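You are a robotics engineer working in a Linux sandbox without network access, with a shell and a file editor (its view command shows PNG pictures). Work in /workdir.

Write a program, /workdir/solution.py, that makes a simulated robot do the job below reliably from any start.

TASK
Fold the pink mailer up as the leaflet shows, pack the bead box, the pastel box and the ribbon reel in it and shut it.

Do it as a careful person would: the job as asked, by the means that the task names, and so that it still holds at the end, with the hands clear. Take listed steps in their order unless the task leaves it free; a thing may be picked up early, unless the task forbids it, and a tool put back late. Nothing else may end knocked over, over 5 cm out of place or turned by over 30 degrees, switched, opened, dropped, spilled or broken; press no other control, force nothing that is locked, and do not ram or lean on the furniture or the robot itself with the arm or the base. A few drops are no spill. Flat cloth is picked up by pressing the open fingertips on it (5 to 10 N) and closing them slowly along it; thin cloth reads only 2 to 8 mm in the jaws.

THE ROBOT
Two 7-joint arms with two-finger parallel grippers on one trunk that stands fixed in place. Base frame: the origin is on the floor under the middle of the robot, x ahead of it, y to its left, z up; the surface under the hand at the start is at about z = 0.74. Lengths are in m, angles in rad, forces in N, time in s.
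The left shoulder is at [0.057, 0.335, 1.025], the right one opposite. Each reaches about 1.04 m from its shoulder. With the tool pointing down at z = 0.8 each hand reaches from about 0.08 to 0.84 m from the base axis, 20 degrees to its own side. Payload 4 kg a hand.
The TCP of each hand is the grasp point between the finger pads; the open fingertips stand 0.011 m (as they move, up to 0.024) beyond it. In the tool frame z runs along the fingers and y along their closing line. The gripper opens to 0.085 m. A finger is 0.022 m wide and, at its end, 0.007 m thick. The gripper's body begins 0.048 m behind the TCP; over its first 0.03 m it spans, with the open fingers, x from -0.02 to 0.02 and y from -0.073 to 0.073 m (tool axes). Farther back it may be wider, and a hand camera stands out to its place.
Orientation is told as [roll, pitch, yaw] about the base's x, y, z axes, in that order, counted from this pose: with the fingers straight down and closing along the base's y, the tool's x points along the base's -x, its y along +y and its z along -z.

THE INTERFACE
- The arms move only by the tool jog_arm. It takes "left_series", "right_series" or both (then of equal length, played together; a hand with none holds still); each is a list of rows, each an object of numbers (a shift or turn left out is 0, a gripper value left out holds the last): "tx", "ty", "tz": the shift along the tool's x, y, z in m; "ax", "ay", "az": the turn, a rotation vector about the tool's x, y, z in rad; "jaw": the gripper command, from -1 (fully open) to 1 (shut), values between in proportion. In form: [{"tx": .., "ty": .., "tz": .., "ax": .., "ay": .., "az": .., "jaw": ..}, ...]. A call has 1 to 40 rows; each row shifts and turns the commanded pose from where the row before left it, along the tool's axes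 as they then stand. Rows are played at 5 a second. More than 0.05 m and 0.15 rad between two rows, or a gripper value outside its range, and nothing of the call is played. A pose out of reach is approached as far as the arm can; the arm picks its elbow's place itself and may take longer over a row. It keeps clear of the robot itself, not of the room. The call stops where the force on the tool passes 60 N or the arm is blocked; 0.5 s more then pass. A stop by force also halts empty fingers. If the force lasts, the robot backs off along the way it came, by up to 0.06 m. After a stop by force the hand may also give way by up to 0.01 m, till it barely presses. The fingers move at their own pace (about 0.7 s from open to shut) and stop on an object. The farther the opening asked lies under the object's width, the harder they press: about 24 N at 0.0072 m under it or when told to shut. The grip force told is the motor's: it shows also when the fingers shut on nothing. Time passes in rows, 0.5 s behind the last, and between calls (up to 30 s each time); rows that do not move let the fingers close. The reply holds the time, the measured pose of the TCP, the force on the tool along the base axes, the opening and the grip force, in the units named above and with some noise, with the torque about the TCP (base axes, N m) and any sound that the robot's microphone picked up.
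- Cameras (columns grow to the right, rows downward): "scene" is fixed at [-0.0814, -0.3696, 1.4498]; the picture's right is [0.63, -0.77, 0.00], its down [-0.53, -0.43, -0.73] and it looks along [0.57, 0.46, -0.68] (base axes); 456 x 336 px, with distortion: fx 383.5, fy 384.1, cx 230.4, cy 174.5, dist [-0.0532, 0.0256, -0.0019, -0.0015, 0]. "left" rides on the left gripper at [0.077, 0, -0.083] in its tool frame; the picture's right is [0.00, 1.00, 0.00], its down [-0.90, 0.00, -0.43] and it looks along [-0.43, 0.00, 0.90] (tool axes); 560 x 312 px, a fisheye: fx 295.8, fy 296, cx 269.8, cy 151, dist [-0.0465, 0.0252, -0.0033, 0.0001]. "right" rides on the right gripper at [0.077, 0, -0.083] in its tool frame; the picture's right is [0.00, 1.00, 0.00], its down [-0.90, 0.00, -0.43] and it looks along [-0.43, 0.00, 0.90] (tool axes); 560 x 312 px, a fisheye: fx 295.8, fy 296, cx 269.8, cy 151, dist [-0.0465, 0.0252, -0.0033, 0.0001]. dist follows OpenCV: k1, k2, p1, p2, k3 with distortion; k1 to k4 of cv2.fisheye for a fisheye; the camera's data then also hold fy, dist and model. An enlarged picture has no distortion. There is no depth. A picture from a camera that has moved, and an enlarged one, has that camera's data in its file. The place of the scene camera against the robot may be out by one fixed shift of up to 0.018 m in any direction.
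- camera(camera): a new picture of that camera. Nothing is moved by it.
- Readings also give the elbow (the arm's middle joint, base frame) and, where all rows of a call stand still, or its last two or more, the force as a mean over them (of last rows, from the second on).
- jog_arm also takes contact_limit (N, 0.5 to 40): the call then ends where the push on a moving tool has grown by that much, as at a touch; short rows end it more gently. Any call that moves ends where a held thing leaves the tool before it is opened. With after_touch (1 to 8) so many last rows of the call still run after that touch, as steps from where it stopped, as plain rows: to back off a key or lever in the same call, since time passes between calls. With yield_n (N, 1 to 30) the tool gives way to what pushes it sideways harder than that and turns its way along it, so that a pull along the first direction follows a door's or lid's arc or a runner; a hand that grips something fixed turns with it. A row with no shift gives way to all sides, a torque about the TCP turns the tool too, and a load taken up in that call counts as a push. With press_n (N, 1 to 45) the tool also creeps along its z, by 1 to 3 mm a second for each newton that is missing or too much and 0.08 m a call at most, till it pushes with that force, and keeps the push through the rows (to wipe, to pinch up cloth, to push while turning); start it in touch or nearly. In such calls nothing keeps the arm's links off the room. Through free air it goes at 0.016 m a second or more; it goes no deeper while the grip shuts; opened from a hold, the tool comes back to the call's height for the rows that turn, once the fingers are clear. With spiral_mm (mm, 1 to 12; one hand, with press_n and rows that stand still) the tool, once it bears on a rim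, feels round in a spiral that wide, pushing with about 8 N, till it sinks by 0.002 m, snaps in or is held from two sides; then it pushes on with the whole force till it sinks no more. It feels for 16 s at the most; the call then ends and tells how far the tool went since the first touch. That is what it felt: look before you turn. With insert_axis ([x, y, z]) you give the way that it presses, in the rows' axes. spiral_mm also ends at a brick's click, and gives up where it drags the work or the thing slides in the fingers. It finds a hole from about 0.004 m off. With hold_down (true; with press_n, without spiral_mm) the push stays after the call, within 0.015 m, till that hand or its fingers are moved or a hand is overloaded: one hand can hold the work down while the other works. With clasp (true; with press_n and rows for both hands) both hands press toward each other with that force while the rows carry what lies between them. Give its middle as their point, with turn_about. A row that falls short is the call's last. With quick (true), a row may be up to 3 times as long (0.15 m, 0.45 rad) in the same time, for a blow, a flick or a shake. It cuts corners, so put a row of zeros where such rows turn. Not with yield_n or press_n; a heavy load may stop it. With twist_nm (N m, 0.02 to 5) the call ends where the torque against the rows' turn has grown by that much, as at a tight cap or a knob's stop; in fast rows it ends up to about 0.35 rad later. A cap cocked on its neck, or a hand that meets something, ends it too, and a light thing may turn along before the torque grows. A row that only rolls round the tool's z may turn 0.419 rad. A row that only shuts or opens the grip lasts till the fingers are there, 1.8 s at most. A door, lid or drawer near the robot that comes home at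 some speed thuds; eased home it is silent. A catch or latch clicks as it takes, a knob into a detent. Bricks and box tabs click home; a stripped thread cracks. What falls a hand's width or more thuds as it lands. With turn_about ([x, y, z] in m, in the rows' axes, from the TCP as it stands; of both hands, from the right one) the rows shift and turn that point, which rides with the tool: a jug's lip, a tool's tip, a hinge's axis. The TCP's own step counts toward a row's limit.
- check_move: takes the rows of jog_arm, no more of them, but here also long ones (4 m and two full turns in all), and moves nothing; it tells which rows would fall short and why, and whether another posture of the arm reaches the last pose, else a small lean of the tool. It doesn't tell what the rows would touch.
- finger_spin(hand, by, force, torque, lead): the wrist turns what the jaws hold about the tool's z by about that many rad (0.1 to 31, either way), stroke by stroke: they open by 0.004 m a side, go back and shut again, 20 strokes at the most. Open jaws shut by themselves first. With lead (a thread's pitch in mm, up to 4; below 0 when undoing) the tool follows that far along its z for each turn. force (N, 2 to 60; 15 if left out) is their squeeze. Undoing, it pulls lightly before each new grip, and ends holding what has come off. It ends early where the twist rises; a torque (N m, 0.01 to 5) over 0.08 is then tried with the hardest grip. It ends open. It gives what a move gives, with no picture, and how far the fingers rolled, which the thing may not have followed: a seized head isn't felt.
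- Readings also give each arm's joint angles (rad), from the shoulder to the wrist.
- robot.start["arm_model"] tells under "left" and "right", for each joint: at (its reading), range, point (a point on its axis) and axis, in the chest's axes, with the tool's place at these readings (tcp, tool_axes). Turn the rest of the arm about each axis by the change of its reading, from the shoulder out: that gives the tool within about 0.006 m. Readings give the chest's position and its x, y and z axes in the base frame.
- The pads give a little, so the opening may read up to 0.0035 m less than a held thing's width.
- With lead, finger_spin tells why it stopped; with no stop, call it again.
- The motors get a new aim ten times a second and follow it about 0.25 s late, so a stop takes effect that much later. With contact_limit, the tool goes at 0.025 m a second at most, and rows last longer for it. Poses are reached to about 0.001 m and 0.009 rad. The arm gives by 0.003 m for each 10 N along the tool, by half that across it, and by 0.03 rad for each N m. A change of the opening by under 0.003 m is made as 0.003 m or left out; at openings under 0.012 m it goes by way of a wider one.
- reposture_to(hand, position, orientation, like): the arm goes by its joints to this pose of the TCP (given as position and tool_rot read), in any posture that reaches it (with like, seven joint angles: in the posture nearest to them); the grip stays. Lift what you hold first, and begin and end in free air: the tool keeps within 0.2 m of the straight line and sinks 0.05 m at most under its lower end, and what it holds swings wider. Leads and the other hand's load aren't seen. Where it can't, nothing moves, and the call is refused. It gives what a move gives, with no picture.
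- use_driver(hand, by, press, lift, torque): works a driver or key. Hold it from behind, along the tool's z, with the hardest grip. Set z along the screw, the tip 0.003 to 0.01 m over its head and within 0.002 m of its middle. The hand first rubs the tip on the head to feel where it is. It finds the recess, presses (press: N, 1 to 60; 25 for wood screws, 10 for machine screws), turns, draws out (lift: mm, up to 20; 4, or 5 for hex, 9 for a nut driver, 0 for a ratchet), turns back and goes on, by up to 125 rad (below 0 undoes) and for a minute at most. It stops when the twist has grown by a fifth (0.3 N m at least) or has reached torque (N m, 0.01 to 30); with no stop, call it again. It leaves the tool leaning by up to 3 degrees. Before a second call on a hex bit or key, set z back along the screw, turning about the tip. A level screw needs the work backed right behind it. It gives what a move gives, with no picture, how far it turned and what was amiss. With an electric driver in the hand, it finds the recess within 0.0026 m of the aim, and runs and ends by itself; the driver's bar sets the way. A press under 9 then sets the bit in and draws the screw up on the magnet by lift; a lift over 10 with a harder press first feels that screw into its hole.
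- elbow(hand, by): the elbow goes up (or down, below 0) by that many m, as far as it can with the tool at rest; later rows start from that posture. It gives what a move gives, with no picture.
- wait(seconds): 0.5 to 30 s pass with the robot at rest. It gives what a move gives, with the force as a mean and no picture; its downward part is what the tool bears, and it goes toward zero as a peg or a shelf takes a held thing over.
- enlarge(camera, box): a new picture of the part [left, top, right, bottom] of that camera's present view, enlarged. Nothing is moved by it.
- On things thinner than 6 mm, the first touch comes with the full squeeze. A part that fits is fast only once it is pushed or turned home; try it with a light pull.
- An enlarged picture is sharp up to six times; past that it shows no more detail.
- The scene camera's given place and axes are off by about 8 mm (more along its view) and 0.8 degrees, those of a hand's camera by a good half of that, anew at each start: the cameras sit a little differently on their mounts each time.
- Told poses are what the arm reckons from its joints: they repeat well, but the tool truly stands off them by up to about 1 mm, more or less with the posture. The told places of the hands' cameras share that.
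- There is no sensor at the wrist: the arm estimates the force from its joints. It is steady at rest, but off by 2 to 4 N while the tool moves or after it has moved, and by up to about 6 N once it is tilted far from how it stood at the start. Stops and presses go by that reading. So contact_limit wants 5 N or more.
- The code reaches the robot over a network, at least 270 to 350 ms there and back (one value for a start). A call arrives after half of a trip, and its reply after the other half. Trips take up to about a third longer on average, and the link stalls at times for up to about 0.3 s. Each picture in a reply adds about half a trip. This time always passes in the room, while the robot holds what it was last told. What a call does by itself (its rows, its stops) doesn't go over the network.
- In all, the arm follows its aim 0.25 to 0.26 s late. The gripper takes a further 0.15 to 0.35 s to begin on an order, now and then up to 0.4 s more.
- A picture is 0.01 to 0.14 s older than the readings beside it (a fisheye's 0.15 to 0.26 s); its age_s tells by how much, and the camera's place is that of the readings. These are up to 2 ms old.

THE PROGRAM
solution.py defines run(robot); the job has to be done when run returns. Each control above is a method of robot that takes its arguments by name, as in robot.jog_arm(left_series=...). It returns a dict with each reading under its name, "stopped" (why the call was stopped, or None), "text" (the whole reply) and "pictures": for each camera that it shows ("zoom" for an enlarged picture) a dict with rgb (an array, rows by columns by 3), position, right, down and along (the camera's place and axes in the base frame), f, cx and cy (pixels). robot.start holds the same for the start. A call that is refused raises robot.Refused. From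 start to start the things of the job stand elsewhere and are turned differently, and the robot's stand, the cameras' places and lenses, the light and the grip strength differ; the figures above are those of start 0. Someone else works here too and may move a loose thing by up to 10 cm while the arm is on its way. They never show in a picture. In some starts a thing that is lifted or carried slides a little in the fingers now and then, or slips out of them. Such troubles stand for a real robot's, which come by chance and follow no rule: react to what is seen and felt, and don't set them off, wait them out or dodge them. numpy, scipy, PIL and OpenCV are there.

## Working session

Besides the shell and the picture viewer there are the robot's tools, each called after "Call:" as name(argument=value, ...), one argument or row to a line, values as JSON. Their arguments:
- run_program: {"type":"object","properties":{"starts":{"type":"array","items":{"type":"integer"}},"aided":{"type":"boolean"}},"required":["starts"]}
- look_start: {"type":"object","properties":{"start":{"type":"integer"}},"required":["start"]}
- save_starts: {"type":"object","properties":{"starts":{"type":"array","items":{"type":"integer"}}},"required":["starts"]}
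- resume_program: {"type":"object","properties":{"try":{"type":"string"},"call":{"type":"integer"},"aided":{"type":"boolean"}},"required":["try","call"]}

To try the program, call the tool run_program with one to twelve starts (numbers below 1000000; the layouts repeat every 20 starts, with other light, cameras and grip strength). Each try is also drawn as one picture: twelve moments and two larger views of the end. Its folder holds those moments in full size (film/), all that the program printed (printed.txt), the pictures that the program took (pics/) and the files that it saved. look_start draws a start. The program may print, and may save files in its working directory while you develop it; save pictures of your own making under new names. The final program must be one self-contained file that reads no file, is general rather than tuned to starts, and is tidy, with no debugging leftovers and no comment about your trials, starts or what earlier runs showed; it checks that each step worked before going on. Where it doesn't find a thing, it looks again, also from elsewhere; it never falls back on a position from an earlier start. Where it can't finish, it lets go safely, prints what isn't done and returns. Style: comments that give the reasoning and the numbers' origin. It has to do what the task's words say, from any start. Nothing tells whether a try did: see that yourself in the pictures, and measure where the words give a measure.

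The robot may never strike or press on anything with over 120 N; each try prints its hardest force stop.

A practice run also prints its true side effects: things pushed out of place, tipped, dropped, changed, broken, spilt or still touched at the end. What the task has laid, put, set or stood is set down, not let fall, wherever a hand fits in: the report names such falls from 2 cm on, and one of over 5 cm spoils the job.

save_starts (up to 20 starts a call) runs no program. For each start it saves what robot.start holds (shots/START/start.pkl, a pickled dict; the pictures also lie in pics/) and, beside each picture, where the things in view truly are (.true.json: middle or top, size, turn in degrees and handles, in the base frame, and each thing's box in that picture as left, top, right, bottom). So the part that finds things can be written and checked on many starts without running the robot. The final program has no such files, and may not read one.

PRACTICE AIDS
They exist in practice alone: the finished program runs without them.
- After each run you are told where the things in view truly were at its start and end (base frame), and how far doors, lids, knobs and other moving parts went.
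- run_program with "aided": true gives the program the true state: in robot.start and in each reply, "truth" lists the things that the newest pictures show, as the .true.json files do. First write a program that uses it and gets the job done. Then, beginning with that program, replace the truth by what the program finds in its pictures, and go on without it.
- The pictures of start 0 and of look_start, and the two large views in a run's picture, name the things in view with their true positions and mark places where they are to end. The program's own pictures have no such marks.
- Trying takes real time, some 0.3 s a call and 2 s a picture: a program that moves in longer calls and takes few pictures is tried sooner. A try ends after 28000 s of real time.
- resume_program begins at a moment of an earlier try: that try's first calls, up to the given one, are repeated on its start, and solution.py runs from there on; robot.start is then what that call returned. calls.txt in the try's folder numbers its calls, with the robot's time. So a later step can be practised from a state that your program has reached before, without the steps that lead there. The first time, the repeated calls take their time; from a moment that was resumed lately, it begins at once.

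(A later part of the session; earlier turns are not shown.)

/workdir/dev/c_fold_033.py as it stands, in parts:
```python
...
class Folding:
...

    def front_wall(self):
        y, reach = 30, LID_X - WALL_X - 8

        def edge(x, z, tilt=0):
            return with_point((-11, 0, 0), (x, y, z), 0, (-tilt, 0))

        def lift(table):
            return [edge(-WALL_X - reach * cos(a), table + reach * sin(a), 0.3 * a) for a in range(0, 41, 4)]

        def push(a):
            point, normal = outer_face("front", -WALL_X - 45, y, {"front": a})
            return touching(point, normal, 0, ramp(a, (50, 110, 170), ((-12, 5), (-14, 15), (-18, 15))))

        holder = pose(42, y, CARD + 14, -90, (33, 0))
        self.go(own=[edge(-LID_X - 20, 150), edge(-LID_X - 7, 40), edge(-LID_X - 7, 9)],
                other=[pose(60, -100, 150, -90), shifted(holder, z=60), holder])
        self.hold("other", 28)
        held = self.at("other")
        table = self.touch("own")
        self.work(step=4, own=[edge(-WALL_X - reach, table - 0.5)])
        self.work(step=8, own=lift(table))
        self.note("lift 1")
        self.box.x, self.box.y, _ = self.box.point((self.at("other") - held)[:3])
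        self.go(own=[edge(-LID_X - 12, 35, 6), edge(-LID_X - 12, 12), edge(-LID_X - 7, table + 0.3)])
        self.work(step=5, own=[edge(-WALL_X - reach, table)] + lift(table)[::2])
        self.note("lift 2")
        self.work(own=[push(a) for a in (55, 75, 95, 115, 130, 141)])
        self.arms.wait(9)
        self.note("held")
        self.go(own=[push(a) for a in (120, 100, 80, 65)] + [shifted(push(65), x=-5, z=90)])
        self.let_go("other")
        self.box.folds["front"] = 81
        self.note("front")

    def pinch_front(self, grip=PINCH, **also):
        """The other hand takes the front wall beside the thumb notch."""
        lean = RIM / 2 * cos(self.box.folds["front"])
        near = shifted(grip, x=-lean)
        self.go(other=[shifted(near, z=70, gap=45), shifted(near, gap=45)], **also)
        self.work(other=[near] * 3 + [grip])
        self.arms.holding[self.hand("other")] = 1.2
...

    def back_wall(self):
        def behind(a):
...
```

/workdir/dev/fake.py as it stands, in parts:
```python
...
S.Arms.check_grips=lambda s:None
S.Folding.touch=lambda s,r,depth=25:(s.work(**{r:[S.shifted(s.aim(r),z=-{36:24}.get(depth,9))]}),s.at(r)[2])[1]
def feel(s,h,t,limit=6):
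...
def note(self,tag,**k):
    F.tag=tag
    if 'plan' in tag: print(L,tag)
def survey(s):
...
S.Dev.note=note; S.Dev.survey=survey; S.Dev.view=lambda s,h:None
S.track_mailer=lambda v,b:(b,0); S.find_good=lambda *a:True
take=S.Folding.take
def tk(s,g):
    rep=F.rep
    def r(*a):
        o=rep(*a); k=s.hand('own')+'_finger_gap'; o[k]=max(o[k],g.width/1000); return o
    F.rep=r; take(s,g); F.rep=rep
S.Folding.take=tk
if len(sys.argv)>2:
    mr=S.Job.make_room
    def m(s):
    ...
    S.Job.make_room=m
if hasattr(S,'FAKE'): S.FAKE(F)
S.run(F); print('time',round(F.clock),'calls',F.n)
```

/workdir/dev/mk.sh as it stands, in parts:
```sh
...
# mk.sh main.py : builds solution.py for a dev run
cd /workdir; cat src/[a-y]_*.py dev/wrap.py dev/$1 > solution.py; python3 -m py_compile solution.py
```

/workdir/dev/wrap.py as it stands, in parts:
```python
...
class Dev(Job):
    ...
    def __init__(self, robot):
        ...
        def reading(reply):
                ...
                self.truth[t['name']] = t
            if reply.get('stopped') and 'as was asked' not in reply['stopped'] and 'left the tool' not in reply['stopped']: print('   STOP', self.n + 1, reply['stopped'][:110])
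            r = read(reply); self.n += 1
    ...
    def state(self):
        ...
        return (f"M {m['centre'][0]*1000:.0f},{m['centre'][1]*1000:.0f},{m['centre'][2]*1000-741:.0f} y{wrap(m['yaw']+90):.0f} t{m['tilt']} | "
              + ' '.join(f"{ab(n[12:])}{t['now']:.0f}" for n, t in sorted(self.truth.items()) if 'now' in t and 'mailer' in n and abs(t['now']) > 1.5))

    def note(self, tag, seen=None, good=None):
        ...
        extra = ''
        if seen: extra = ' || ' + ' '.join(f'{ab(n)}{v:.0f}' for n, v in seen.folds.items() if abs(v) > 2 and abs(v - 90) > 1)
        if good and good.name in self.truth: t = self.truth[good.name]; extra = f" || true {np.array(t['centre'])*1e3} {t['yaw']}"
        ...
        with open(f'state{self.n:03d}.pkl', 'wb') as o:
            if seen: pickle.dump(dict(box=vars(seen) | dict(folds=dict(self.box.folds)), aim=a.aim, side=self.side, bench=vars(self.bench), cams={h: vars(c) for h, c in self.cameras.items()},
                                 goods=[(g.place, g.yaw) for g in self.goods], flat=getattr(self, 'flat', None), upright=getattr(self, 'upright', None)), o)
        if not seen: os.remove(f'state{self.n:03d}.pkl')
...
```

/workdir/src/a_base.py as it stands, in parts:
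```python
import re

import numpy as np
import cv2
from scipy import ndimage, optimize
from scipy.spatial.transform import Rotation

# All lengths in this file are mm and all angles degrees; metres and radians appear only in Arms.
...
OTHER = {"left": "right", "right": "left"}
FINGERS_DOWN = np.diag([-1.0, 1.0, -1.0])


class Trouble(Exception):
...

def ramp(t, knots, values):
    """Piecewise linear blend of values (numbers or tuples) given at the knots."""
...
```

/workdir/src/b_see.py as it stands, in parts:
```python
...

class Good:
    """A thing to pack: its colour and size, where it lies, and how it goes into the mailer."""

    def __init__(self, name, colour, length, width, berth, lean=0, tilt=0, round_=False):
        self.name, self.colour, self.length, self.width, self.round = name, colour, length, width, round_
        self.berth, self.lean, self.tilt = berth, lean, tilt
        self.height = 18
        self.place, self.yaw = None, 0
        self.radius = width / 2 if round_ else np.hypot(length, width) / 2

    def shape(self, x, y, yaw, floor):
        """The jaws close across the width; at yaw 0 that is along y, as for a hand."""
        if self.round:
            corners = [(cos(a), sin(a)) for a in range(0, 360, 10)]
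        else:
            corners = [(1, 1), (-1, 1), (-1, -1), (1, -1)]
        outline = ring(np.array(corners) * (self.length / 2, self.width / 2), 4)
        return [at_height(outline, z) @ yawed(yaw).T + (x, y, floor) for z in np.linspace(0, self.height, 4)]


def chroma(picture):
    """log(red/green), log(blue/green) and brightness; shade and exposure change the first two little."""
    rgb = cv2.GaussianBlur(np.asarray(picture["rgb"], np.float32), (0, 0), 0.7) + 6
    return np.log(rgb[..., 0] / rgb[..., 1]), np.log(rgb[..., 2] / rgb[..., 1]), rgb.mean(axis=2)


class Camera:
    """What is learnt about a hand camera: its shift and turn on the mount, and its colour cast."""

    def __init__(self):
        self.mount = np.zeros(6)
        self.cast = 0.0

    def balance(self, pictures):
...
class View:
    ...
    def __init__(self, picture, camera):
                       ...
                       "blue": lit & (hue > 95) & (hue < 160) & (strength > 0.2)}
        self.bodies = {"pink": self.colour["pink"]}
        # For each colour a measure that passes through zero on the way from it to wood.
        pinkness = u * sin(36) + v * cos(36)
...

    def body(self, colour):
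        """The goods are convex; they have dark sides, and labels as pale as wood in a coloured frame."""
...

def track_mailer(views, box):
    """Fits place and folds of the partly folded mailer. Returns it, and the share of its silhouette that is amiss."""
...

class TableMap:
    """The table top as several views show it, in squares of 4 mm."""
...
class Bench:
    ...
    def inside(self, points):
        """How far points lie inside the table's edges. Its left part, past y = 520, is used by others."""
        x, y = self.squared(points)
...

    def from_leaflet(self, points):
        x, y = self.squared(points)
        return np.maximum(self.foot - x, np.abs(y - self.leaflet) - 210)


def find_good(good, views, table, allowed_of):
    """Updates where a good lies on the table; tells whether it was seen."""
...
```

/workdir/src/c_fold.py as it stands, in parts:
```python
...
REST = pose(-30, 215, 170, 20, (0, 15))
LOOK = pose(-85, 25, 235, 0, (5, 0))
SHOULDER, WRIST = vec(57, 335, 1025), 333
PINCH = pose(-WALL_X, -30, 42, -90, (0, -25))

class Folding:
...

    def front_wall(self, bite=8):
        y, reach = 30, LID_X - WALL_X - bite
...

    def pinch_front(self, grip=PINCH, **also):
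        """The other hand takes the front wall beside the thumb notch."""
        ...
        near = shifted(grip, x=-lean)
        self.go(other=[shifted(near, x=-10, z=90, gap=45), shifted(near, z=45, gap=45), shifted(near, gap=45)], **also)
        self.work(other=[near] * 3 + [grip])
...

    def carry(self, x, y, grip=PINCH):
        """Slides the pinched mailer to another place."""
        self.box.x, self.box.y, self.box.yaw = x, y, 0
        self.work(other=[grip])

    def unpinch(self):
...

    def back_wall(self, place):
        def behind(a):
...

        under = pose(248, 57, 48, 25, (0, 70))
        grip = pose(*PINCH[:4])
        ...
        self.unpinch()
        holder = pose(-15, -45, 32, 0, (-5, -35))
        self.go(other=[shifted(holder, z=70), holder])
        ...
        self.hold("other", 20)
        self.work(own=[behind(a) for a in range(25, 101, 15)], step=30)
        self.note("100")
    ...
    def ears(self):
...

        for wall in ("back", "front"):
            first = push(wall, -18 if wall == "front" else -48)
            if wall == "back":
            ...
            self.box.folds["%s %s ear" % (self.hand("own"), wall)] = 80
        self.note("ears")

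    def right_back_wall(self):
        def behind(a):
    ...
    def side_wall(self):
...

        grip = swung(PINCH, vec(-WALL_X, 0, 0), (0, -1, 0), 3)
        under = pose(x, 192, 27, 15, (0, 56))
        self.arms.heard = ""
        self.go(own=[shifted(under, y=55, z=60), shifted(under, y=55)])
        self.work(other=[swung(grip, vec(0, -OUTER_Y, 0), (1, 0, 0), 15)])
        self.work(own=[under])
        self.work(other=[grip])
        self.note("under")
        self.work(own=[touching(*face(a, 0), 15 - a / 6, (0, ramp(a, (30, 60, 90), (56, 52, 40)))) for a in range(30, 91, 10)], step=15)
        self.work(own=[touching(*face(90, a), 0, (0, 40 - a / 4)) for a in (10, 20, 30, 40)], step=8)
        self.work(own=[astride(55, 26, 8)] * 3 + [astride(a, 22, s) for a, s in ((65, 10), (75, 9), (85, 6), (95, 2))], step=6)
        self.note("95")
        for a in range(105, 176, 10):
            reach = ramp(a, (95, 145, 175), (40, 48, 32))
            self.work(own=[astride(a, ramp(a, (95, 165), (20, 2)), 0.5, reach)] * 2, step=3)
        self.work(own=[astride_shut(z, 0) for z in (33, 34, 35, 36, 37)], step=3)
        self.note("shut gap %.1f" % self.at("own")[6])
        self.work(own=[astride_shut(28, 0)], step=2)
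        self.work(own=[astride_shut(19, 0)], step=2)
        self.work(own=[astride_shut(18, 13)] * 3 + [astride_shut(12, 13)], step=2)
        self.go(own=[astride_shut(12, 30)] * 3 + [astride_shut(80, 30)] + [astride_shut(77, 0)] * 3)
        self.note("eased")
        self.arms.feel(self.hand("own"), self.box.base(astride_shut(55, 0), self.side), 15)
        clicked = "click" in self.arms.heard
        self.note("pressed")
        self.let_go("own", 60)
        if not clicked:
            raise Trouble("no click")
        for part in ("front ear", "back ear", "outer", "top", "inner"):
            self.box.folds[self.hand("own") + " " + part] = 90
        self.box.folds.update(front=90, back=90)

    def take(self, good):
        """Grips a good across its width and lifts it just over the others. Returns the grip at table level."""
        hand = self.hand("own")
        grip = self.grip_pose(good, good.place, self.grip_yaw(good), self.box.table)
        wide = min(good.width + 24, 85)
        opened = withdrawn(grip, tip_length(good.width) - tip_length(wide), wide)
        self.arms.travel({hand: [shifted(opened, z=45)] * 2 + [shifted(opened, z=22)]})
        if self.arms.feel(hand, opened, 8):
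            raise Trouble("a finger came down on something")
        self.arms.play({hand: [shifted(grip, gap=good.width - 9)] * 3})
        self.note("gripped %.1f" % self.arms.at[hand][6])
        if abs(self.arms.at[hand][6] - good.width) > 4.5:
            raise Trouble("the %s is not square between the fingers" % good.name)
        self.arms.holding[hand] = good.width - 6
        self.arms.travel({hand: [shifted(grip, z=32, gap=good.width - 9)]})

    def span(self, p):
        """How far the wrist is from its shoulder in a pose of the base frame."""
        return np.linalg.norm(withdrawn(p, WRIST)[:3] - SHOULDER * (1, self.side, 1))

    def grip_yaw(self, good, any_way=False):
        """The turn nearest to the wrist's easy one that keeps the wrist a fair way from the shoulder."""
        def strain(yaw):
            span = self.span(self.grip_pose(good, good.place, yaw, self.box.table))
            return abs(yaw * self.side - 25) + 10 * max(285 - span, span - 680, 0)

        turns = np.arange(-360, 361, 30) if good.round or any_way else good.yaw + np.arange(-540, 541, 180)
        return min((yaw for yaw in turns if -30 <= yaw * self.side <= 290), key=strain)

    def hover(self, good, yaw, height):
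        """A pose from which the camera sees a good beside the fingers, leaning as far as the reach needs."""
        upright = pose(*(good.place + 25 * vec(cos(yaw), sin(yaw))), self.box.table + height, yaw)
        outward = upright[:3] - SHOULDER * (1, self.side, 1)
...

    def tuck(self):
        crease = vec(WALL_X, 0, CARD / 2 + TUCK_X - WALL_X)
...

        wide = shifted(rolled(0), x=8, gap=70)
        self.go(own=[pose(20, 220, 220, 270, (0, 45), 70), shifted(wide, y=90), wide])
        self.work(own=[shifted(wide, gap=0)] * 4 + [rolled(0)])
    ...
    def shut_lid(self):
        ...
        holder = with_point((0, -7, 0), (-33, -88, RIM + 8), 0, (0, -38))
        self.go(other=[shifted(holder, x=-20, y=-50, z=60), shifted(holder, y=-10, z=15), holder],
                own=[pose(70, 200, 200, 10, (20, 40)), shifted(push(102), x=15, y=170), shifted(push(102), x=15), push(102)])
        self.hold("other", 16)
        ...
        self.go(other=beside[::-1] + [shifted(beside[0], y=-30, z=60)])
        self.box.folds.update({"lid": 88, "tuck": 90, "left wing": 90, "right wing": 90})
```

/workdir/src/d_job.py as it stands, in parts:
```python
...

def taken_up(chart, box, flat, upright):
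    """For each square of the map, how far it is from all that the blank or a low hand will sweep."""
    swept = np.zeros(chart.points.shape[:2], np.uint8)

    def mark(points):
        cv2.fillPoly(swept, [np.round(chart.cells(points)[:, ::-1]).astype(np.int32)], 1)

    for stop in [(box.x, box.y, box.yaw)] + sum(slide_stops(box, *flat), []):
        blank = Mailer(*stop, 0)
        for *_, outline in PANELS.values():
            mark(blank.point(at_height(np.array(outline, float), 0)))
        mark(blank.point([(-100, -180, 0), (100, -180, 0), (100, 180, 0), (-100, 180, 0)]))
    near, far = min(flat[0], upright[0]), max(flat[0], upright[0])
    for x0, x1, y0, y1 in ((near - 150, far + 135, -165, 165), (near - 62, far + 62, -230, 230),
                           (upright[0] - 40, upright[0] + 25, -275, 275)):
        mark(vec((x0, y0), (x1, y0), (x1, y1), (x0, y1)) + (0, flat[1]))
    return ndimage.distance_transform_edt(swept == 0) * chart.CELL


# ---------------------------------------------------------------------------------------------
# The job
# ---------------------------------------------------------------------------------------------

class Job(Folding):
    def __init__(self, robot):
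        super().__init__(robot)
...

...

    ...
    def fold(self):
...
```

```bash
cd /workdir; cp src/c_fold.py dev/c_fold_035.py; cp src/d_job.py dev/d_job_035.py; python3 - <<'E'
s=open('src/b_see.py').read()

# goods: general grips
old=s[s.index('class Good:'):s.index('def chroma(')]
new='''class Good:
    """A thing to pack: its colour and size, where it lies, and how it goes into the mailer."""

    def __init__(self, name, colour, length, width, berth, lean=0, tilt=0, round_=False):
        self.name, self.colour, self.length, self.width, self.round = name, colour, length, width, round_
        self.berth, self.lean, self.tilt = vec(*berth), lean, tilt
        self.height = 18
        self.radius = width / 2 if round_ else np.hypot(length, width) / 2
        self.place, self.yaw, self.packed = None, 0, False

    def shape(self, x, y, yaw, floor):
        """At yaw 0 the width lies along y, as a hand's closing line does."""
        if self.round:
            corners = [(cos(a), sin(a)) for a in range(0, 360, 10)]
        else:
            corners = [(1, 1), (-1, 1), (-1, -1), (1, -1)]
        outline = ring(np.array(corners) * (self.length / 2, self.width / 2), 4)
        return [at_height(outline, z) @ yawed(yaw).T + (x, y, floor) for z in np.linspace(0, self.height, 4)]

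    def grip(self, place, floor, yaw, lean, gap):
        """A pose with the pads on the good's sides, as low as leaning and tilting let the fingertips be."""
        ahead = vec(cos(yaw), sin(yaw))
        low = 2.5 + 11 * abs(sin(lean)) + 8 * abs(sin(self.tilt))
        return pose(*(place - 8 * np.tan(np.radians(lean)) * ahead), floor + low, yaw, lean * ahead, gap)

    def grips(self, floor, for_packing):
        """All ways to take it where it lies, or just those with which it can go into its berth."""
        step = 30 if self.round else 180 if for_packing else 90
        return [self.grip(self.place, floor, self.yaw + turn, lean, self.length if turn % 180 else self.width)
                for turn in range(-540, 541, step) for lean in ([self.lean] if for_packing else (0, -22, 22))]


'''
s=s.replace(old,new)
s=s.replace('''        self.bodies = {"pink": self.colour["pink"]}
''','''        self.bodies, self.redness = {"pink": self.colour["pink"]}, u
''')
s=s.replace('''    def body(self, colour):''','''    def without(self, shape):
        """The same view, blind to what a shape covers."""
        view, shown = copy.copy(self), ~ndimage.binary_dilation(self.silhouette(shape), iterations=4)
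        view.free, view.wood = self.free & shown, self.wood & shown
        view.colour, view.bodies = {name: mask & shown for name, mask in self.colour.items()}, {}
        return view

    def body(self, colour):''')

old=s[s.index('def track_mailer('):s.index('class TableMap:')]
new='''def track_mailer(views, box, doubts=()):
    """Fits the partly folded mailer. Returns it, and the share of its silhouette that is amiss.

    Doubts are other angles that some creases may have; one is believed if it fits clearly better.
    """
    names = [name for name in PANELS if name != "floor"]
    bare = [v.wood & ~v.body("green") & ~v.body("blue") for v in views]

    def mailer_of(values):
        mailer = Mailer(*values[:3], box.table)
        mailer.folds = dict(zip(names, values[3:]))
        return mailer

    def fitted(place, doubt):
        folds = vec(*[{**box.folds, **doubt}.get(name, 0) for name in names])
        # A crease that is untouched or locked is known well; a free one has sprung back more or less.
        free = (folds != 0) & (folds != 90)
        values, _ = fit_outline(views, "pink", lambda v: mailer_shape(mailer_of(v)), np.r_[place, folds],
                                np.r_[15, 15, 5, np.where(free, 8, 1)])
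        shape, amiss, area = mailer_shape(mailer_of(values)), 0, 1
        for view, wood in zip(views, bare):
            covered = view.silhouette(shape)
            depth = ndimage.distance_transform_edt(covered) - ndimage.distance_transform_edt(~covered)
            stray = view.colour["pink"] & ~view.colour["red"] & (depth < -2) & (depth > -40)
            amiss, area = amiss + (wood & (depth > 2)).sum() + stray.sum(), area + (covered & view.free).sum()
        values[3:] = np.where(free, values[3:], folds)
        return amiss / area + 0.002 * bool(doubt), mailer_of(values)

    def best_at(place):
        return min((fitted(place, doubt) for doubt in ({}, *doubts)), key=lambda result: result[0])

    misfit, seen = best_at((box.x, box.y, box.yaw))
    if misfit > 0.04:
        # It may have been moved: try places and turns all around for where the card is on pink.
        unmoved = Mailer(0, 0, 0, box.table)
        unmoved.folds = box.folds
        points = np.vstack([(r[::5] + r.mean(axis=0) / 4) * 0.8 for r in mailer_shape(unmoved)[::2]])
        shifts = np.stack(np.meshgrid(*[np.arange(-130, 131, 10)] * 2, [0]), -1).reshape(-1, 1, 3) + (box.x, box.y, 0)
        best = (-np.inf,)
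        for yaw in box.yaw + np.arange(-60, 61, 5):
            score = sum(v.sample(1.0 * v.colour["pink"] - v.wood, v.pixels(points @ yawed(yaw).T + shifts)) for v in views).mean(axis=1)
            best = max(best, (score.max(), *shifts[score.argmax(), 0, :2], yaw))
        misfit, seen = min((misfit, seen), best_at(best[1:]), key=lambda result: result[0])
    return seen, misfit


def lies_inside(good, view, box):
    """Whether a good shows on the mailer's floor; the least colourful one has some 700 square mm of its colour."""
    floor = np.stack(np.meshgrid(np.arange(-54, 55, 2), np.arange(-78, 79, 2), [CARD + good.height]), -1)
    pixels = view.pixels(box.point(floor))
    coloured = view.sample(view.colour[good.colour], pixels) > 0.5
    if good.colour == "red":
        # Card in deep shade passes for red too, but it is not that much redder than the rest of the floor.
        redness = view.sample(view.redness, pixels)
        coloured &= redness > np.median(redness) + 0.3
    return 4 * coloured.sum() > 300


'''
s=s.replace(old,new)
old=s[s.index('def find_good('):]
new='''def find_good(good, chart, allowed):
    """Updates where a good lies on the table; tells whether it was seen."""
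    place, share = chart.find_colour(good.colour, allowed)
    if share < 0.02:
        return False
    around = ring(vec(*place, chart.table) + 45 * np.array([(1, 0, 0), (0, 1, 0), (-1, 0, 0), (0, -1, 0)]))
    view = max(chart.views, key=lambda v: v.sample(v.free, v.pixels(around)).mean() - np.linalg.norm(v.eye - around[0]) / 3000)

    def shape_of(values):
        return good.shape(*values, chart.table)

    # The label may be off the middle, so place and turn are first tried out over the whole patch.
    guess = vec(*place, 0)
    for step, turns in ((10, range(0, 180, 20)), (4, (-7, 0, 7))):
        guess = max((guess + (step * i, step * k, a) for i in (-1, 0, 1) for k in (-1, 0, 1) for a in ([0] if good.round else turns)),
                    key=lambda values: view.agreement(shape_of(values), good.colour))
    values, _ = fit_outline([view], good.colour, shape_of, guess, (6, 6, 10), (6, 3))
    good.fit = view.agreement(shape_of(values), good.colour) / max(view.silhouette(shape_of(values)).sum(), 50)
    if good.fit < 0.55:
        return False
    good.place, good.yaw = values[:2], 0 if good.round else values[2]
    return True
'''
s=s.replace(old,new)
s=s.replace('''        """How far points lie inside the table's edges. Its left part, past y = 520, is used by others."""''','''        """How far points lie inside the table's edges. Its left part, past y = 520, is used by others."""''')
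s=s.replace('''    def from_leaflet(self, points):
        x, y = self.squared(points)
        return np.maximum(self.foot - x, np.abs(y - self.leaflet) - 210)
''','''    def from_leaflet(self, points, height=0):
        """The leaflet leans back by 36 degrees."""
        x, y = self.squared(points)
        return np.maximum((self.foot - x) * cos(36) + height * sin(36), np.abs(y - self.leaflet) - 210)
''')
open('src/b_see.py','w').write(s)

s=open('src/a_base.py').read()
s=s.replace("import re\n","import copy\nimport re\n").replace("from scipy import ndimage, optimize\n","from scipy import ndimage, optimize\nfrom scipy.spatial import cKDTree\n")
s=s.replace('''def ramp(t, knots, values):''','''def hand_balls(p):
    """Middles and radii of balls that together cover fingers, links, body, camera and wrist."""
    jaw = p[6] / 2 + 6
    balls = np.array([(x, s * y, -back, radius) for s in (-1, 1) for x, y, back, radius in (
        (0, jaw, 8, 12), (0, jaw, 28, 12), (0, jaw + 12, 55, 20), (0, 52, 82, 22), (0, 0, 125, 42),
        (75, 0, 120, 26), (-38, 0, 125, 24), (45, 25, 175, 36), (0, 0, 230, 47))])
    return balls[:, :3] @ axes(p).T + p[:3], balls[:, 3]


def wrist_span(p, side):
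    """The wrist lies 333 mm up the hand. It can be 245 to 735 mm from its shoulder."""
    return np.linalg.norm(withdrawn(p, 333)[:3] - SHOULDER * (1, side, 1))


def ramp(t, knots, values):''')
s=s.replace('''FINGERS_DOWN = np.diag([-1.0, 1.0, -1.0])
''','''FINGERS_DOWN = np.diag([-1.0, 1.0, -1.0])
SHOULDER = np.array([57.0, 335.0, 1025.0])
''')
open('src/a_base.py','w').write(s)

s=open('src/c_fold.py').read()
s=s.replace('''LOOK = pose(-85, 25, 235, 0, (5, 0))
SHOULDER, WRIST = vec(57, 335, 1025), 333
''','''BEFORE = pose(-90, -25, 250)
''')
old=s[s.index('    def front_wall(self, bite=8):'):s.index('    def pinch_front(')]
new='''    def front_wall(self):
        y, width = 30, LID_X - WALL_X

        def edge(x, z, tilt=0):
            return with_point((-11, 0, 0), (x, y, z), 0, (-tilt, 0))

        def lift(bite, step):
            reach = width - bite
            return [edge(-WALL_X - reach * cos(a), table + reach * sin(a), 0.3 * a) for a in range(0, 41, step)]

        def push(a):
            point, normal = outer_face("front", -WALL_X - 45, y, {"front": a})
            return touching(point, normal, 0, ramp(a, (50, 110, 170), ((-12, 5), (-14, 15), (-18, 15))))

        def braced():
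            return (idle - self.arms.force[self.hand("own")]) @ yawed(self.box.yaw)[:, 0]

        holder = pose(42, y, CARD + 14, -130, (25.3, -21.2))
        above = pose(60, -100, 150, -90)
        self.go(own=[edge(-LID_X - 20, 150), edge(-LID_X - 7, 40), edge(-LID_X - 7, 9)],
                other=[above, shifted(holder, z=60), holder])
        idle = self.arms.force[self.hand("own")]
        self.hold("other", 28)
        held, place = self.at("other"), copy.copy(self.box)
        table = self.touch("own")
        if table > 2 or held[2] < table + 2:
            raise Trouble("the blank is not where it was seen")
        creased = self.box.folds.get("front", 0) > 8
        for attempt in range(5):
            bite = 8
            self.work(step=4, own=[edge(-LID_X + bite, table - 0.5)])
            if not creased:
                bite += np.clip(0.8 * (15 + attempt - braced()), -2, 5)
                self.work(step=4, own=[edge(-LID_X + bite, table - 0.5)])
                self.note("bite %.1f braced %.1f" % (bite, braced()))
            self.work(step=8, own=lift(bite, 8 if creased else 4))
            self.note("lift braced %.1f" % braced())
            if creased and braced() < 9:
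                break
            creased = creased or braced() > 7
            self.box.x, self.box.y, _ = place.point((self.at("other") - held)[:3])
            self.go(own=[edge(-LID_X - 12, 35, 6), edge(-LID_X - 12, 12), edge(-LID_X - 7, table + 0.3)])
        else:
            raise Trouble("the front wall's edge slips off the finger")
        self.work(own=[push(a) for a in (55, 75, 95, 115, 130, 141)])
        self.arms.wait(9)
        self.go(own=[push(a) for a in (120, 100, 80, 65)] + [shifted(push(65), x=-5, z=90)])
        self.go(other=[shifted(self.aim("other"), z=60), above])
        self.box.folds["front"] = 81

'''
s=s.replace(old,new)
s=s.replace('''self.go(other=[shifted(near, x=-10, z=90, gap=45), shifted''','''self.go(other=[BEFORE, shifted(near, x=-10, z=90, gap=45), shifted''')
s=s.replace('''    def carry(self, x, y, grip=PINCH):
        """Slides the pinched mailer to another place."""
        self.box.x, self.box.y, self.box.yaw = x, y, 0
        self.work(other=[grip])
''','''    def carry(self, x, y):
        """Slides the mailer to another place by its front wall."""
        self.pinch_front()
        self.box.x, self.box.y, self.box.yaw = x, y, 0
        self.work(other=[PINCH])
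        self.unpinch()
''')
old=s[s.index('        under = pose(248, 57, 48, 25, (0, 70))'):s.index('        holder = pose(-15, -45, 32, 0, (-5, -35))')]
new='''        aside = pose(30, 200, 180, 25, (0, 30))
        start = self.box.folds.get("back", 0) - 12
        if start < 10:
            under = pose(248, 57, 48, 25, (0, 70))
            grip = pose(*PINCH[:4])
            rolled = shifted(swung(grip, vec(0, 0, 0), (1, 0, 0), 25), y=-15, z=125)
            self.pinch_front(grip, own=[aside])
            self.go(own=[shifted(under, y=110, z=80), shifted(under, y=100)])
            self.work(other=[shifted(grip, z=30), rolled])
            self.note("lifted")
            self.work(own=[under])
            self.work(other=[shifted(grip, z=60), shifted(grip, z=1)])
            self.note("lowered")
            self.unpinch()
        else:
            self.go(own=[aside, shifted(behind(start), y=130), behind(start)], other=[BEFORE])
'''
s=s.replace(old,new)
s=s.replace("    def back_wall(self, place):","    def back_wall(self):")
s=s.replace('''self.work(own=[behind(a) for a in range(25, 101, 15)], step=30)''','''self.work(own=[behind(a) for a in range(25, 101, 15) if a > start], step=30)''')
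s=s.replace('''        for wall in ("back", "front"):
            first''','''        self.pinch_front()
        for wall in ("back", "front"):
            first''').replace('''        self.note("ears")
''','''        self.note("ears")
        self.unpinch()
''')
old=s[s.index('        grip = swung(PINCH, vec(-WALL_X, 0, 0), (0, -1, 0), 3)'):s.index('        self.note("95")')]
new='''        grip = swung(PINCH, vec(-WALL_X, 0, 0), (0, -1, 0), 3)
        own = self.hand("own")
        self.pinch_front()
        if self.box.folds["back"] != 90:
            self.right_back_wall()
        self.arms.heard = ""
        if self.box.folds.get(own + " inner", 0) < 25:
            under = pose(x, 192, 27, 15, (0, 56))
            self.go(own=[shifted(under, y=55, z=60), shifted(under, y=55)])
            self.work(other=[swung(grip, vec(0, -OUTER_Y, 0), (1, 0, 0), 15)])
            self.work(own=[under])
            self.work(other=[grip])
            self.note("under")
            self.work(own=[touching(*face(a, 0), 15 - a / 6, (0, ramp(a, (30, 60, 90), (56, 52, 40)))) for a in range(30, 91, 10)], step=15)
            self.work(own=[touching(*face(90, a), 0, (0, 40 - a / 4)) for a in (10, 20, 30, 40)], step=8)
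            self.work(own=[astride(55, 26, 8)] * 3 + [astride(a, 22, s) for a, s in ((65, 10), (75, 9), (85, 6), (95, 2))], step=6)
        else:
            def behind_wall(y, z, lean, gap):
                return with_point((0, gap / 2, 0), (x, y, z), 0, (0, lean), gap)

            self.go(own=[behind_wall(170, 90, 50, 80), behind_wall(160, 34, 50, 80)])
            self.work(other=[grip], own=[behind_wall(125, 38, 45, 75), behind_wall(105, 42, 32, 65), astride(95, 22, 2)], step=8)
'''
s=s.replace(old,new)
old=s[s.index('        clicked = "click" in self.arms.heard'):s.index('    def tuck(self):')]
new='''        self.note("pressed")
        self.let_go("own", 60)
        self.clicks[own] += self.arms.heard.count("click")
        self.box.folds.update({own + " " + part: 90 for part in ("outer", "top", "inner")})
        if self.clicks[own] >= 2:
            self.box.folds.update({"front": 90, "back": 90, own + " front ear": 90, own + " back ear": 90})
        self.unpinch()

    def take(self, good, grip):
        """Grips a good and lifts it just over the others. The pose is in the base frame."""
        hand, width = self.hand("own"), grip[6]
        wide = min(width + 24, 85)
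        opened = withdrawn(grip, tip_length(width) - tip_length(wide), wide)
        self.arms.travel({hand: [shifted(opened, z=45)] * 2 + [shifted(opened, z=22)]})
        if self.arms.feel(hand, opened, 8):
            raise Trouble("a finger came down on something")
        self.arms.play({hand: [shifted(grip, gap=width - 9)] * 3})
        self.note("gripped %.1f" % self.arms.at[hand][6])
        if abs(self.arms.at[hand][6] - width) > 4.5:
            raise Trouble("the %s is not square between the fingers" % good.name)
        self.arms.holding[hand] = width - 6
        good.place = None
        self.arms.travel({hand: [shifted(grip, z=32, gap=width - 9)]})

    def set_down(self, down, play):
        """Lowers a held good till it touches, and lets go of it. The pose is in the base frame."""
        hand = self.hand("own")
        if not self.arms.feel(hand, shifted(down, z=-7)):
            raise Trouble("nothing was felt under what was to be set down")
        self.note("set down %.1f" % (self.arms.at[hand][2] - down[2]))
        del self.arms.holding[hand]
        loose = shifted(self.arms.at[hand], z=1.5, gap=down[6] + 9 + 2 * play)
        self.arms.travel({hand: [loose] * 3 + [withdrawn(loose, 28)]})

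    def round_the_lid(self, p):
        """The way from a pose (mailer's frame) to beside the box, clear of the walls and of the lid's wings."""
        out = 280 if p[0] > -20 else 180
        return [shifted(p, y=max(out - p[1], 0)), shifted(p, x=-20 - p[0], y=out - p[1])]

    def put_in(self, good):
        level = good.grip(good.berth, CARD, 0, good.lean, good.width - 9)
        down = swung(level, vec(*good.berth, CARD), (1, 0, 0), good.tilt)
        down = mirrored(shifted(down, z=good.width / 2 * abs(sin(good.tilt))), self.side)

        def carried(x, y, z):
            return pose(x, y, z, 0, (good.lean, 0), down[6])

        way = self.round_the_lid(self.aim("own"))
        self.go(own=way + [carried(-20, way[-1][1], 42), carried(-15, 170, 42), carried(-15, 150, 95), carried(0, 70, 95),
                           shifted(down, x=-8, z=80), shifted(down, x=-2, z=42)])
        self.set_down(self.box.base(down, self.side), 4)
        self.go(own=[shifted(self.aim("own"), x=-15, z=75), pose(-40, 60, 170)])

'''
s=s.replace(old,new)
s=s.replace('''        self.side = 1

    def hand(''','''        self.side = 1
        self.clicks = {h: 0 for h in HANDS}

    def hand(''')
s=s.replace('''        wide = shifted(rolled(0), x=8, gap=70)
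''','''        wide = shifted(rolled(0), x=8, gap=70)
''')
s=s.replace('''self.go(other=[shifted(holder, x=-20, y=-50, z=60), shifted(holder, y=-10, z=15), holder],
                own=[pose(70''','''self.go(other=[BEFORE, shifted(holder, x=-20, y=-50, z=60), shifted(holder, y=-10, z=15), holder],
                own=[pose(70''')
s=s.replace('''        self.box.folds.update({"lid": 88, "tuck": 90, "left wing": 90, "right wing": 90})
''','''        self.box.folds.update({"lid": 87, "tuck": 90, "left wing": 90, "right wing": 90})

    def press_lid(self):
        self.go(other=[pose(-36, 0, RIM + 60), pose(-36, 0, RIM + 25)])
        self.arms.feel(self.hand("other"), self.box.base(pose(-36, 0, RIM - 3.5), self.side), 15)
        self.arms.wait(2)
        self.note("lid pressed %.1f" % self.at("other")[2])
        home = self.at("other")[2] < RIM + 2
        self.let_go("other", 60)
        if not home:
            raise Trouble("the lid does not go down")
        self.pressed = True
''')
s=s.replace('''        self.clicks = {h: 0 for h in HANDS}
''','''        self.clicks = {h: 0 for h in HANDS}
        self.pressed = False
''')
open('src/c_fold.py','w').write(s)

s=open('src/d_job.py').read()
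old=s[s.index('def taken_up('):]
new='''def taken_up(chart, box, flat, upright):
    """For each square of the map, how far it is from all that the card or a low hand will yet sweep."""
    swept = np.zeros(chart.points.shape[:2], np.uint8)

    def mark(points):
        cv2.fillPoly(swept, [np.round(chart.cells(points)[:, ::-1]).astype(np.int32)], 1)

    def mark_band(near, far, half):
        mark(vec((near, -half), (far, -half), (far, half), (near, half)) + (0, upright[1]))

    if box.folds.get("back", 0) < 60:
        for stop in [(box.x, box.y, box.yaw)] + sum(slide_stops(box, *flat), []):
            blank = Mailer(*stop, 0)
            for *_, outline in PANELS.values():
                mark(blank.point(at_height(np.array(outline, float), 0)))
            mark(blank.point([(-100, -180, 0), (100, -180, 0), (100, 180, 0), (-100, 180, 0)]))
        mark_band(flat[0] - 150, flat[0], 165)
    mark_band(min(box.x, upright[0]) - 62, max(box.x, upright[0]) + 62, 230)
    mark_band(min(box.x, upright[0]) - 90, upright[0] + 135, 165)
    mark_band(upright[0] - 40, upright[0] + 25, 275)
    return ndimage.distance_transform_edt(swept == 0) * chart.CELL


# ---------------------------------------------------------------------------------------------
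# The job
# ---------------------------------------------------------------------------------------------

class Job(Folding):
    def __init__(self, robot):
        super().__init__(robot)
        self.cameras = {h: Camera() for h in HANDS}
        self.goods = [Good("bead box", "blue", 56, 42, (24, 42), lean=-18, tilt=17),
                      Good("ribbon reel", "red", 50, 50, (27, -29), lean=-18, tilt=-8, round_=True),
                      Good("pastel box", "green", 40, 70, (-28, -10))]
        self.bench = self.chart = self.flat = self.upright = self.looker = None

    def view(self, hand):
        return View(self.arms.picture(hand), self.cameras[hand])

    def overview(self, height=1080):
        """Both hands look down from three sides, which also tells a camera's shift from a thing's."""
        pictures = []
        for p in (pose(400, 130, height, 0, (22, 0)), pose(470, 160, height, 90, (0, 18)), pose(540, 130, height, 180, (-10, 0))):
            self.arms.travel({h: [mirrored(p, SIDE[h])] for h in HANDS})
            pictures += [(h, self.arms.picture(h)) for h in HANDS]
        self.arms.travel({h: [mirrored(pose(450, 250, 1020, 20), SIDE[h])] for h in HANDS})
        return pictures

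    def views_around(self, height=1080):
        self.retire(*HANDS)
        return [View(p, self.cameras[h]) for h, p in self.overview(height)]

    def survey(self):
        for h in HANDS:
            self.arms.straighten(h, mirrored(pose(450, 250, 1000, 30), SIDE[h]))
        for height in (1080, 1040, 1100):
            pictures = self.overview(height)
            for h, camera in self.cameras.items():
                camera.balance([p for hand, p in pictures if hand == h])
            views = [View(p, self.cameras[h]) for h, p in pictures]
            share, *guess = TableMap(views, 740).find_blank()

            def shape_of(values):
                self.cameras["left"].mount[:], self.cameras["right"].mount[:] = values[4:10], values[10:]
                return mailer_shape(Mailer(*values[:4]))

            values, fitting = fit_outline(views, "pink", shape_of, np.r_[guess, 740, np.zeros(12)],
                                          [30, 30, 10, 1] + [4, 4, 4, 0.4, 0.4, 0.4] * 2)
            shape_of(values)
            self.note("survey share %.2f fitting %d table %.1f" % (share, fitting, values[3]))
            if share > 0.4 and fitting > 400:
                break
        else:
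            raise Trouble("the flat mailer was not found")
        self.box = Mailer(values[0], values[1], wrap(values[2]), values[3])
        self.chart = TableMap(views, self.box.table)
        self.bench = self.chart.find_bench()
        self.find_goods(views)

    def find_goods(self, views):
        """Updates the goods on the table, and returns those that were seen."""
        shape = mailer_shape(self.box)
        chart = TableMap([v.without(shape) for v in views], self.box.table)
        allowed = (self.bench.inside(chart.points) > -10) & (self.bench.from_leaflet(chart.points) > 0)
        return [good for good in self.goods if not good.packed and find_good(good, chart, allowed)]

    def lying(self):
        return [good for good in self.goods if good.place is not None and not good.packed]

    def station(self, hand, p):
        """A pose beside the mailer that doesn't turn with it."""
        return Mailer(self.box.x, self.box.y, 0, self.box.table).base(p, SIDE[hand])

    def look(self, doubts=(), both_ways=False):
        """The other hand looks down on the mailer; updates it and the goods."""
        hand, own = self.hand("other"), self.hand("own")
        above = pose(10 if self.box.folds.get("back", 0) > 60 else -45, 25, 330)
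        views = []
        for p in [pose(-40, 25, 330, 180)] * both_ways + [above]:
            self.arms.travel({hand: [self.station(hand, p)], own: [self.station(own, REST)]})
            views.append(self.view(hand))
        seen, misfit = track_mailer(views, self.box, doubts)
        self.note("look %s misfit %.3f" % (vec(seen.x, seen.y, seen.yaw), misfit), seen=seen)
        if misfit > 0.1:
            views = self.views_around()
            seen, misfit = track_mailer(views, self.box, doubts)
            self.note("far look %s misfit %.3f" % (vec(seen.x, seen.y, seen.yaw), misfit), seen=seen)
            if misfit < 0.15:
                self.box = seen
            raise Trouble("the mailer is not as it was left")
        self.box, self.looker = seen, hand
        on_table = self.find_goods(views[-1:])
        if min(self.clicks.values()) >= 2:
            for good in self.goods:
                good.packed = good.packed or good not in on_table and lies_inside(good, views[-1], seen)

    def retire(self, *hands):
        """Takes hands up and to their own sides."""
        ways = {}
        for h in hands:
            p = self.box.local(self.arms.aim[h], SIDE[h])
            p[2], p[6] = max(p[2], 130), 0
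            way = [p] + (self.round_the_lid(p) if p[0] > 70 and p[2] < 250 else [])
            ways[h] = [self.box.base(q, SIDE[h]) for q in way] + [self.station(h, REST)]
        self.arms.travel(ways)

    def back_off(self):
        """Sets down what is held, opens, and draws the hands out along their fingers."""
        arms = self.arms
        held, arms.holding = arms.holding, {}
        for hand in sorted((self.hand("own"), self.hand("other")), key=lambda h: h in held):
            if hand in held:
                arms.feel(hand, shifted(arms.aim[hand], z=self.box.table - arms.aim[hand][2]))
            p = arms.at[hand]
            if p[2] < self.box.table + 240:
                gap = min(p[6] + 16, 85) if p[6] > 1.5 else 0
                out = withdrawn(p, 70, gap)
                arms.play({hand: [shifted(p, z=1, gap=gap)] * 3 + [out, shifted(out, z=40)]}, step=15)
        self.retire(*HANDS)

    # Handling the goods

    def strain(self, p, good):
        """How awkward a pose is: turned from the wrist's easy yaw, at the end of its reach, or near other things."""
        if not -30 <= p[3] * self.side <= 290:
            return np.inf
        shapes = [g.shape(*g.place, g.yaw, self.box.table) for g in self.lying() if g is not good]
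        card = [r.mean(axis=0) + (r - r.mean(axis=0)) * k for r in mailer_shape(self.box)[1::2] for k in (0.3, 0.65, 1)]
        balls, radii = hand_balls(shifted(p, gap=min(p[6] + 24, 85)))
        room = np.minimum(cKDTree(np.vstack(sum(shapes, card))).query(balls)[0],
                          self.bench.from_leaflet(balls, balls[:, 2] - self.box.table)) - radii
        span = wrist_span(p, self.side)
        return abs(p[3] * self.side - 25) + np.hypot(*p[4:6]) + 10 * max(285 - span, span - 690, 0) + 60 * max(4 - room.min(), 0)

    def best_grip(self, good, for_packing):
        return min(good.grips(self.box.table, for_packing), key=lambda p: self.strain(p, good))

    def hover(self, good, yaw, height):
        """A pose from which the camera sees a good beside the fingers, leaning as far as the reach needs."""
        upright = pose(*(good.place + 25 * vec(cos(yaw), sin(yaw))), self.box.table + height, yaw)
        outward = upright[:3] - SHOULDER * (1, self.side, 1)
        across = vec(-outward[1], outward[0], 0) / np.hypot(*outward[:2])
        leaning = [swung(upright, vec(*good.place, self.box.table), across, a) for a in (0, -8, 8, -16, 16, -24, 24)]
        return next((p for p in leaning if 285 < wrist_span(p, self.side) < 690), upright)

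    def spot(self, good, for_packing):
        """Brings the hand of its side over a good, and looks till it lies where it was expected."""
        for attempt in range(6):
            if good.place is None and good not in self.find_goods(self.views_around(1080 - 20 * attempt)):
                continue
            self.side = 1 if good.place[1] > self.box.y else -1
            hand, expected = self.hand("own"), good.place
            yaw = self.best_grip(good, for_packing)[3]
            high = self.box.local(self.hover(good, yaw, 130), self.side)
            self.retire(*HANDS)
            self.go(own=(self.round_the_lid(high)[::-1] if high[0] > -20 else []) + [high])
            self.arms.travel({hand: [self.hover(good, yaw, 95)]})
            if good not in self.find_goods([self.view(hand)]):
                good.place = None
            elif np.linalg.norm(good.place - expected) < 25:
                self.note("%s at %s yaw %.0f fit %.2f" % (good.name, good.place, good.yaw, good.fit), good=good)
                return
        raise Trouble("the %s was not found" % good.name)

    def move_aside(self, good):
        """Puts a good on the nearest free place on its side where it is easily taken again."""
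        self.spot(good, False)
        points, start, grip = self.chart.points, good.place, self.best_grip(good, False)
        room = np.minimum.reduce(
            [taken_up(self.chart, self.box, self.flat, self.upright) - 12, self.bench.inside(points) - 8,
             self.bench.from_leaflet(points) - 45, points[..., 0] - 300, 690 - points[..., 0], (points[..., 1] - self.box.y) * self.side - 120]
            + [np.linalg.norm(points - g.place, axis=-1) - g.radius - 28 for g in self.lying() if g is not good]) - good.radius
        place = points.reshape(-1, 2)[(np.linalg.norm(points - start, axis=-1) - 50 * np.minimum(room, 0)).argmin()]
        moved = shifted(grip, *(place - start))
        turns = [swung(moved, vec(*place, 0), (0, 0, 1), a) for a in range(-150, 151, 30)]
        down = shifted(min(turns, key=lambda p: self.strain(p, good)), gap=grip[6] - 9)
        self.take(good, grip)
        self.arms.travel({self.hand("own"): [shifted(down, z=32), shifted(down, z=12)]})
        self.set_down(down, 8)
        good.place, good.yaw = place, good.yaw + down[3] - grip[3]
        self.arms.travel({self.hand("own"): [shifted(self.arms.aim[self.hand("own")], z=40)]})
        self.retire(self.hand("own"))

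    def pack(self, good):
        self.spot(good, True)
        if self.strain(self.best_grip(good, True), good) > 450:
            self.move_aside(good)
            self.spot(good, True)
        self.take(good, self.best_grip(good, True))
        self.put_in(good)

    # The order of work

    def in_the_way(self, flat, upright):
        free = taken_up(self.chart, self.box, flat, upright)
        return [good for good in self.lying() if self.chart.look_up(free, good.place[None])[0] < good.radius]

    def choose_place(self):
        """The blank lies with room for a finger before it and the leaflet behind; the box stands in easy reach."""
        x = min(self.bench.near + 165, self.bench.foot - END_X - 22)
        self.flat, self.upright = min(
            ((vec(x, y), vec(max(450, x), y)) for y in range(-60, 61, 10)),
            key=lambda places: len(self.in_the_way(*places)) + abs(places[0][1]) / 200 + 10 * (self.bench.inside(places[0] - (0, 180)) < 0))
        self.note("plan %s %s %s" % (self.flat, self.upright, [g.name for g in self.in_the_way(self.flat, self.upright)]))

    def set_right(self):
        """Deals with one thing that would hinder the next step, if there is any."""
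        box = self.box
        place = self.upright if box.folds.get("back", 0) > 60 else self.flat
        astray = np.abs(vec(box.x, box.y) - place).max() > 16 or abs(box.yaw) > 5
        in_the_way = self.in_the_way(self.flat, self.upright) if min(self.clicks.values()) < 2 else []
        if in_the_way:
            self.move_aside(in_the_way[0])
        elif astray and box.folds.get("front", 0) < 30:
            self.slide_blank(slide_stops(box, *place)[0])
        elif astray and box.folds["front"] > 65 and box.folds.get("lid", 0) < 20:
            self.carry(*place)
        else:
            return False
        return True

    def stage(self, what, side, step, done, doubts=(), both_ways=False):
        """Does a step, and does it over, till a look shows that it has worked."""
        tries = 0
        for _ in range(14):
            try:
                self.side = side
                if self.looker != self.hand("other"):
                    self.look(doubts if tries else (), both_ways and tries > 0)
                if done():
                    return
                if tries == 4:
                    break
                self.looker = None
                if not self.set_right():
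                    tries += 1
                    step()
            except Trouble as trouble:
                print("Trouble with %s: %s." % (what, trouble))
                self.note("trouble: %s" % trouble)
                self.looker = None
                self.back_off()
        raise Trouble(what + " could not be done")

    def bent(self, least, *names):
        return lambda: all(self.box.folds.get(name, 0) > least for name in names)

    def fold(self):
        self.stage("the front wall", 1, self.front_wall, self.bent(72, "front"), [{"front": a} for a in (3, 25, 50, 81)])
        self.stage("the back wall", 1, self.back_wall, self.bent(78, "back"), [{"back": a} for a in (3, 30, 58, 88)])
        for h in HANDS:
            ears = h + " front ear", h + " back ear"
            self.stage("the %s ears" % h, SIDE[h], self.ears, self.bent(55, *ears),
                       [dict(zip(ears, angles)) for angles in ((80, 5), (5, 80), (5, 5))], both_ways=True)
        for h in HANDS[::-1]:
            parts = h + " outer", h + " top", h + " inner"
            self.stage("the %s side wall" % h, SIDE[h], self.side_wall, lambda: self.clicks[h] >= 2 and self.box.folds[h + " outer"] > 80,
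                       [dict(zip(parts, angles)) for angles in ((3, 3, 3), (45, 15, 3), (50, 45, 55))])

    def shut(self):
        def flaps():
            self.pinch_front()
            if self.box.folds.get("tuck", 0) < 35:
                self.tuck()
            if self.box.folds.get(self.hand("own") + " wing", 0) < 70:
                self.wing()
            self.unpinch()

        self.stage("the tuck flap and left wing", 1, flaps, lambda: self.bent(35, "tuck")() and self.bent(70, "left wing")(),
                   [{"tuck": 3}, {"left wing": 3}, {"left wing": 45}])
        self.stage("the right wing", -1, flaps, self.bent(70, "right wing"), [{"right wing": 3}, {"right wing": 45}])
        self.stage("the lid", -1, lambda: self.press_lid() if self.box.folds.get("lid", 0) > 76 else self.shut_lid(),
                   lambda: self.pressed and self.box.folds["lid"] > 82, [{"lid": a, "tuck": 50} for a in (3, 30, 54)])

    def all(self):
        self.survey()
        self.choose_place()
        self.fold()
        for good in self.goods:
            side = -1 if good.place is None or good.place[1] > self.box.y else 1
            self.stage("the " + good.name, side, lambda: self.pack(good), lambda: good.packed)
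        self.shut()
        self.retire(*HANDS)
'''
s=s.replace(old,new)
open('src/d_job.py','w').write(s)

s=open('dev/wrap.py').read()
s=s.replace('''            if reply.get('stopped') and''','''            if False and reply.get('stopped') and''')
s=s.replace("if abs(v) > 2 and abs(v - 90) > 1)","if v not in (0, 90))")
s=s.replace("box=vars(seen) | dict(folds=dict(self.box.folds)), aim=a.aim,","box=vars(seen), clicks=self.clicks, aim=a.aim,")
s=s.replace("goods=[(g.place, g.yaw) for g in self.goods]","goods=[(g.place, g.yaw, g.packed) for g in self.goods]")
s=s.replace("and abs(t['now']) > 1.5))","and abs(t['now']) > 2.5 and (abs(t['now'] - 90) > 4.6 or n.endswith(('lid', 'flap', 'back wall')))))")
open('dev/wrap.py','w').write(s)
s=open('dev/fake.py').read()
s=s.replace("S.track_mailer=lambda v,b:(b,0); S.find_good=lambda *a:True","S.track_mailer=lambda v,b,d=():(b,0); S.Job.find_goods=lambda s,v:s.lying(); S.lies_inside=lambda g,v,b:g.place is None")
s=s.replace("def tk(s,g):","def tk(s,g,p):").replace("g.width/1000","p[6]/1000").replace("take(s,g); F.rep","take(s,g,p); F.rep")
s=s.replace("S.Job.make_room","S.Job.choose_place")
s=s.replace("if hasattr(S,'FAKE')","""def fw(s):
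    F.push=True; fw0(s); F.push=False
fw0=S.Folding.front_wall; S.Folding.front_wall=fw
rep0=F.rep
def rep1(*a):
    o=rep0(*a); o['heard']='click, click'
    if getattr(F,'push',0) and F.tag.startswith('bite'): o['left_force']=[-15,0,0]
    return o
F.rep=rep1
if hasattr(S,'FAKE')""")
s=s.replace("{36:24}.get(depth,9))","{36:24}.get(depth,9 if r=='own' else 12))")
s=s.replace("    if 'plan' in tag: print(L,tag)","    if 'plan' in tag or 'trouble' in tag: print(L,tag)")
open('dev/fake.py','w').write(s)
E
dev/mk.sh m1.py; python3 dev/fake.py 18 > /tmp/f1.txt 2>&1 & python3 dev/fake.py 0; wait; cat /tmp/f1.txt
```

```text
0 plan [365.   0.] [450.   0.] ['bead box', 'ribbon reel']
time 629 calls 240
18 plan [495.  20.] [495.  20.] []
time 569 calls 208
```

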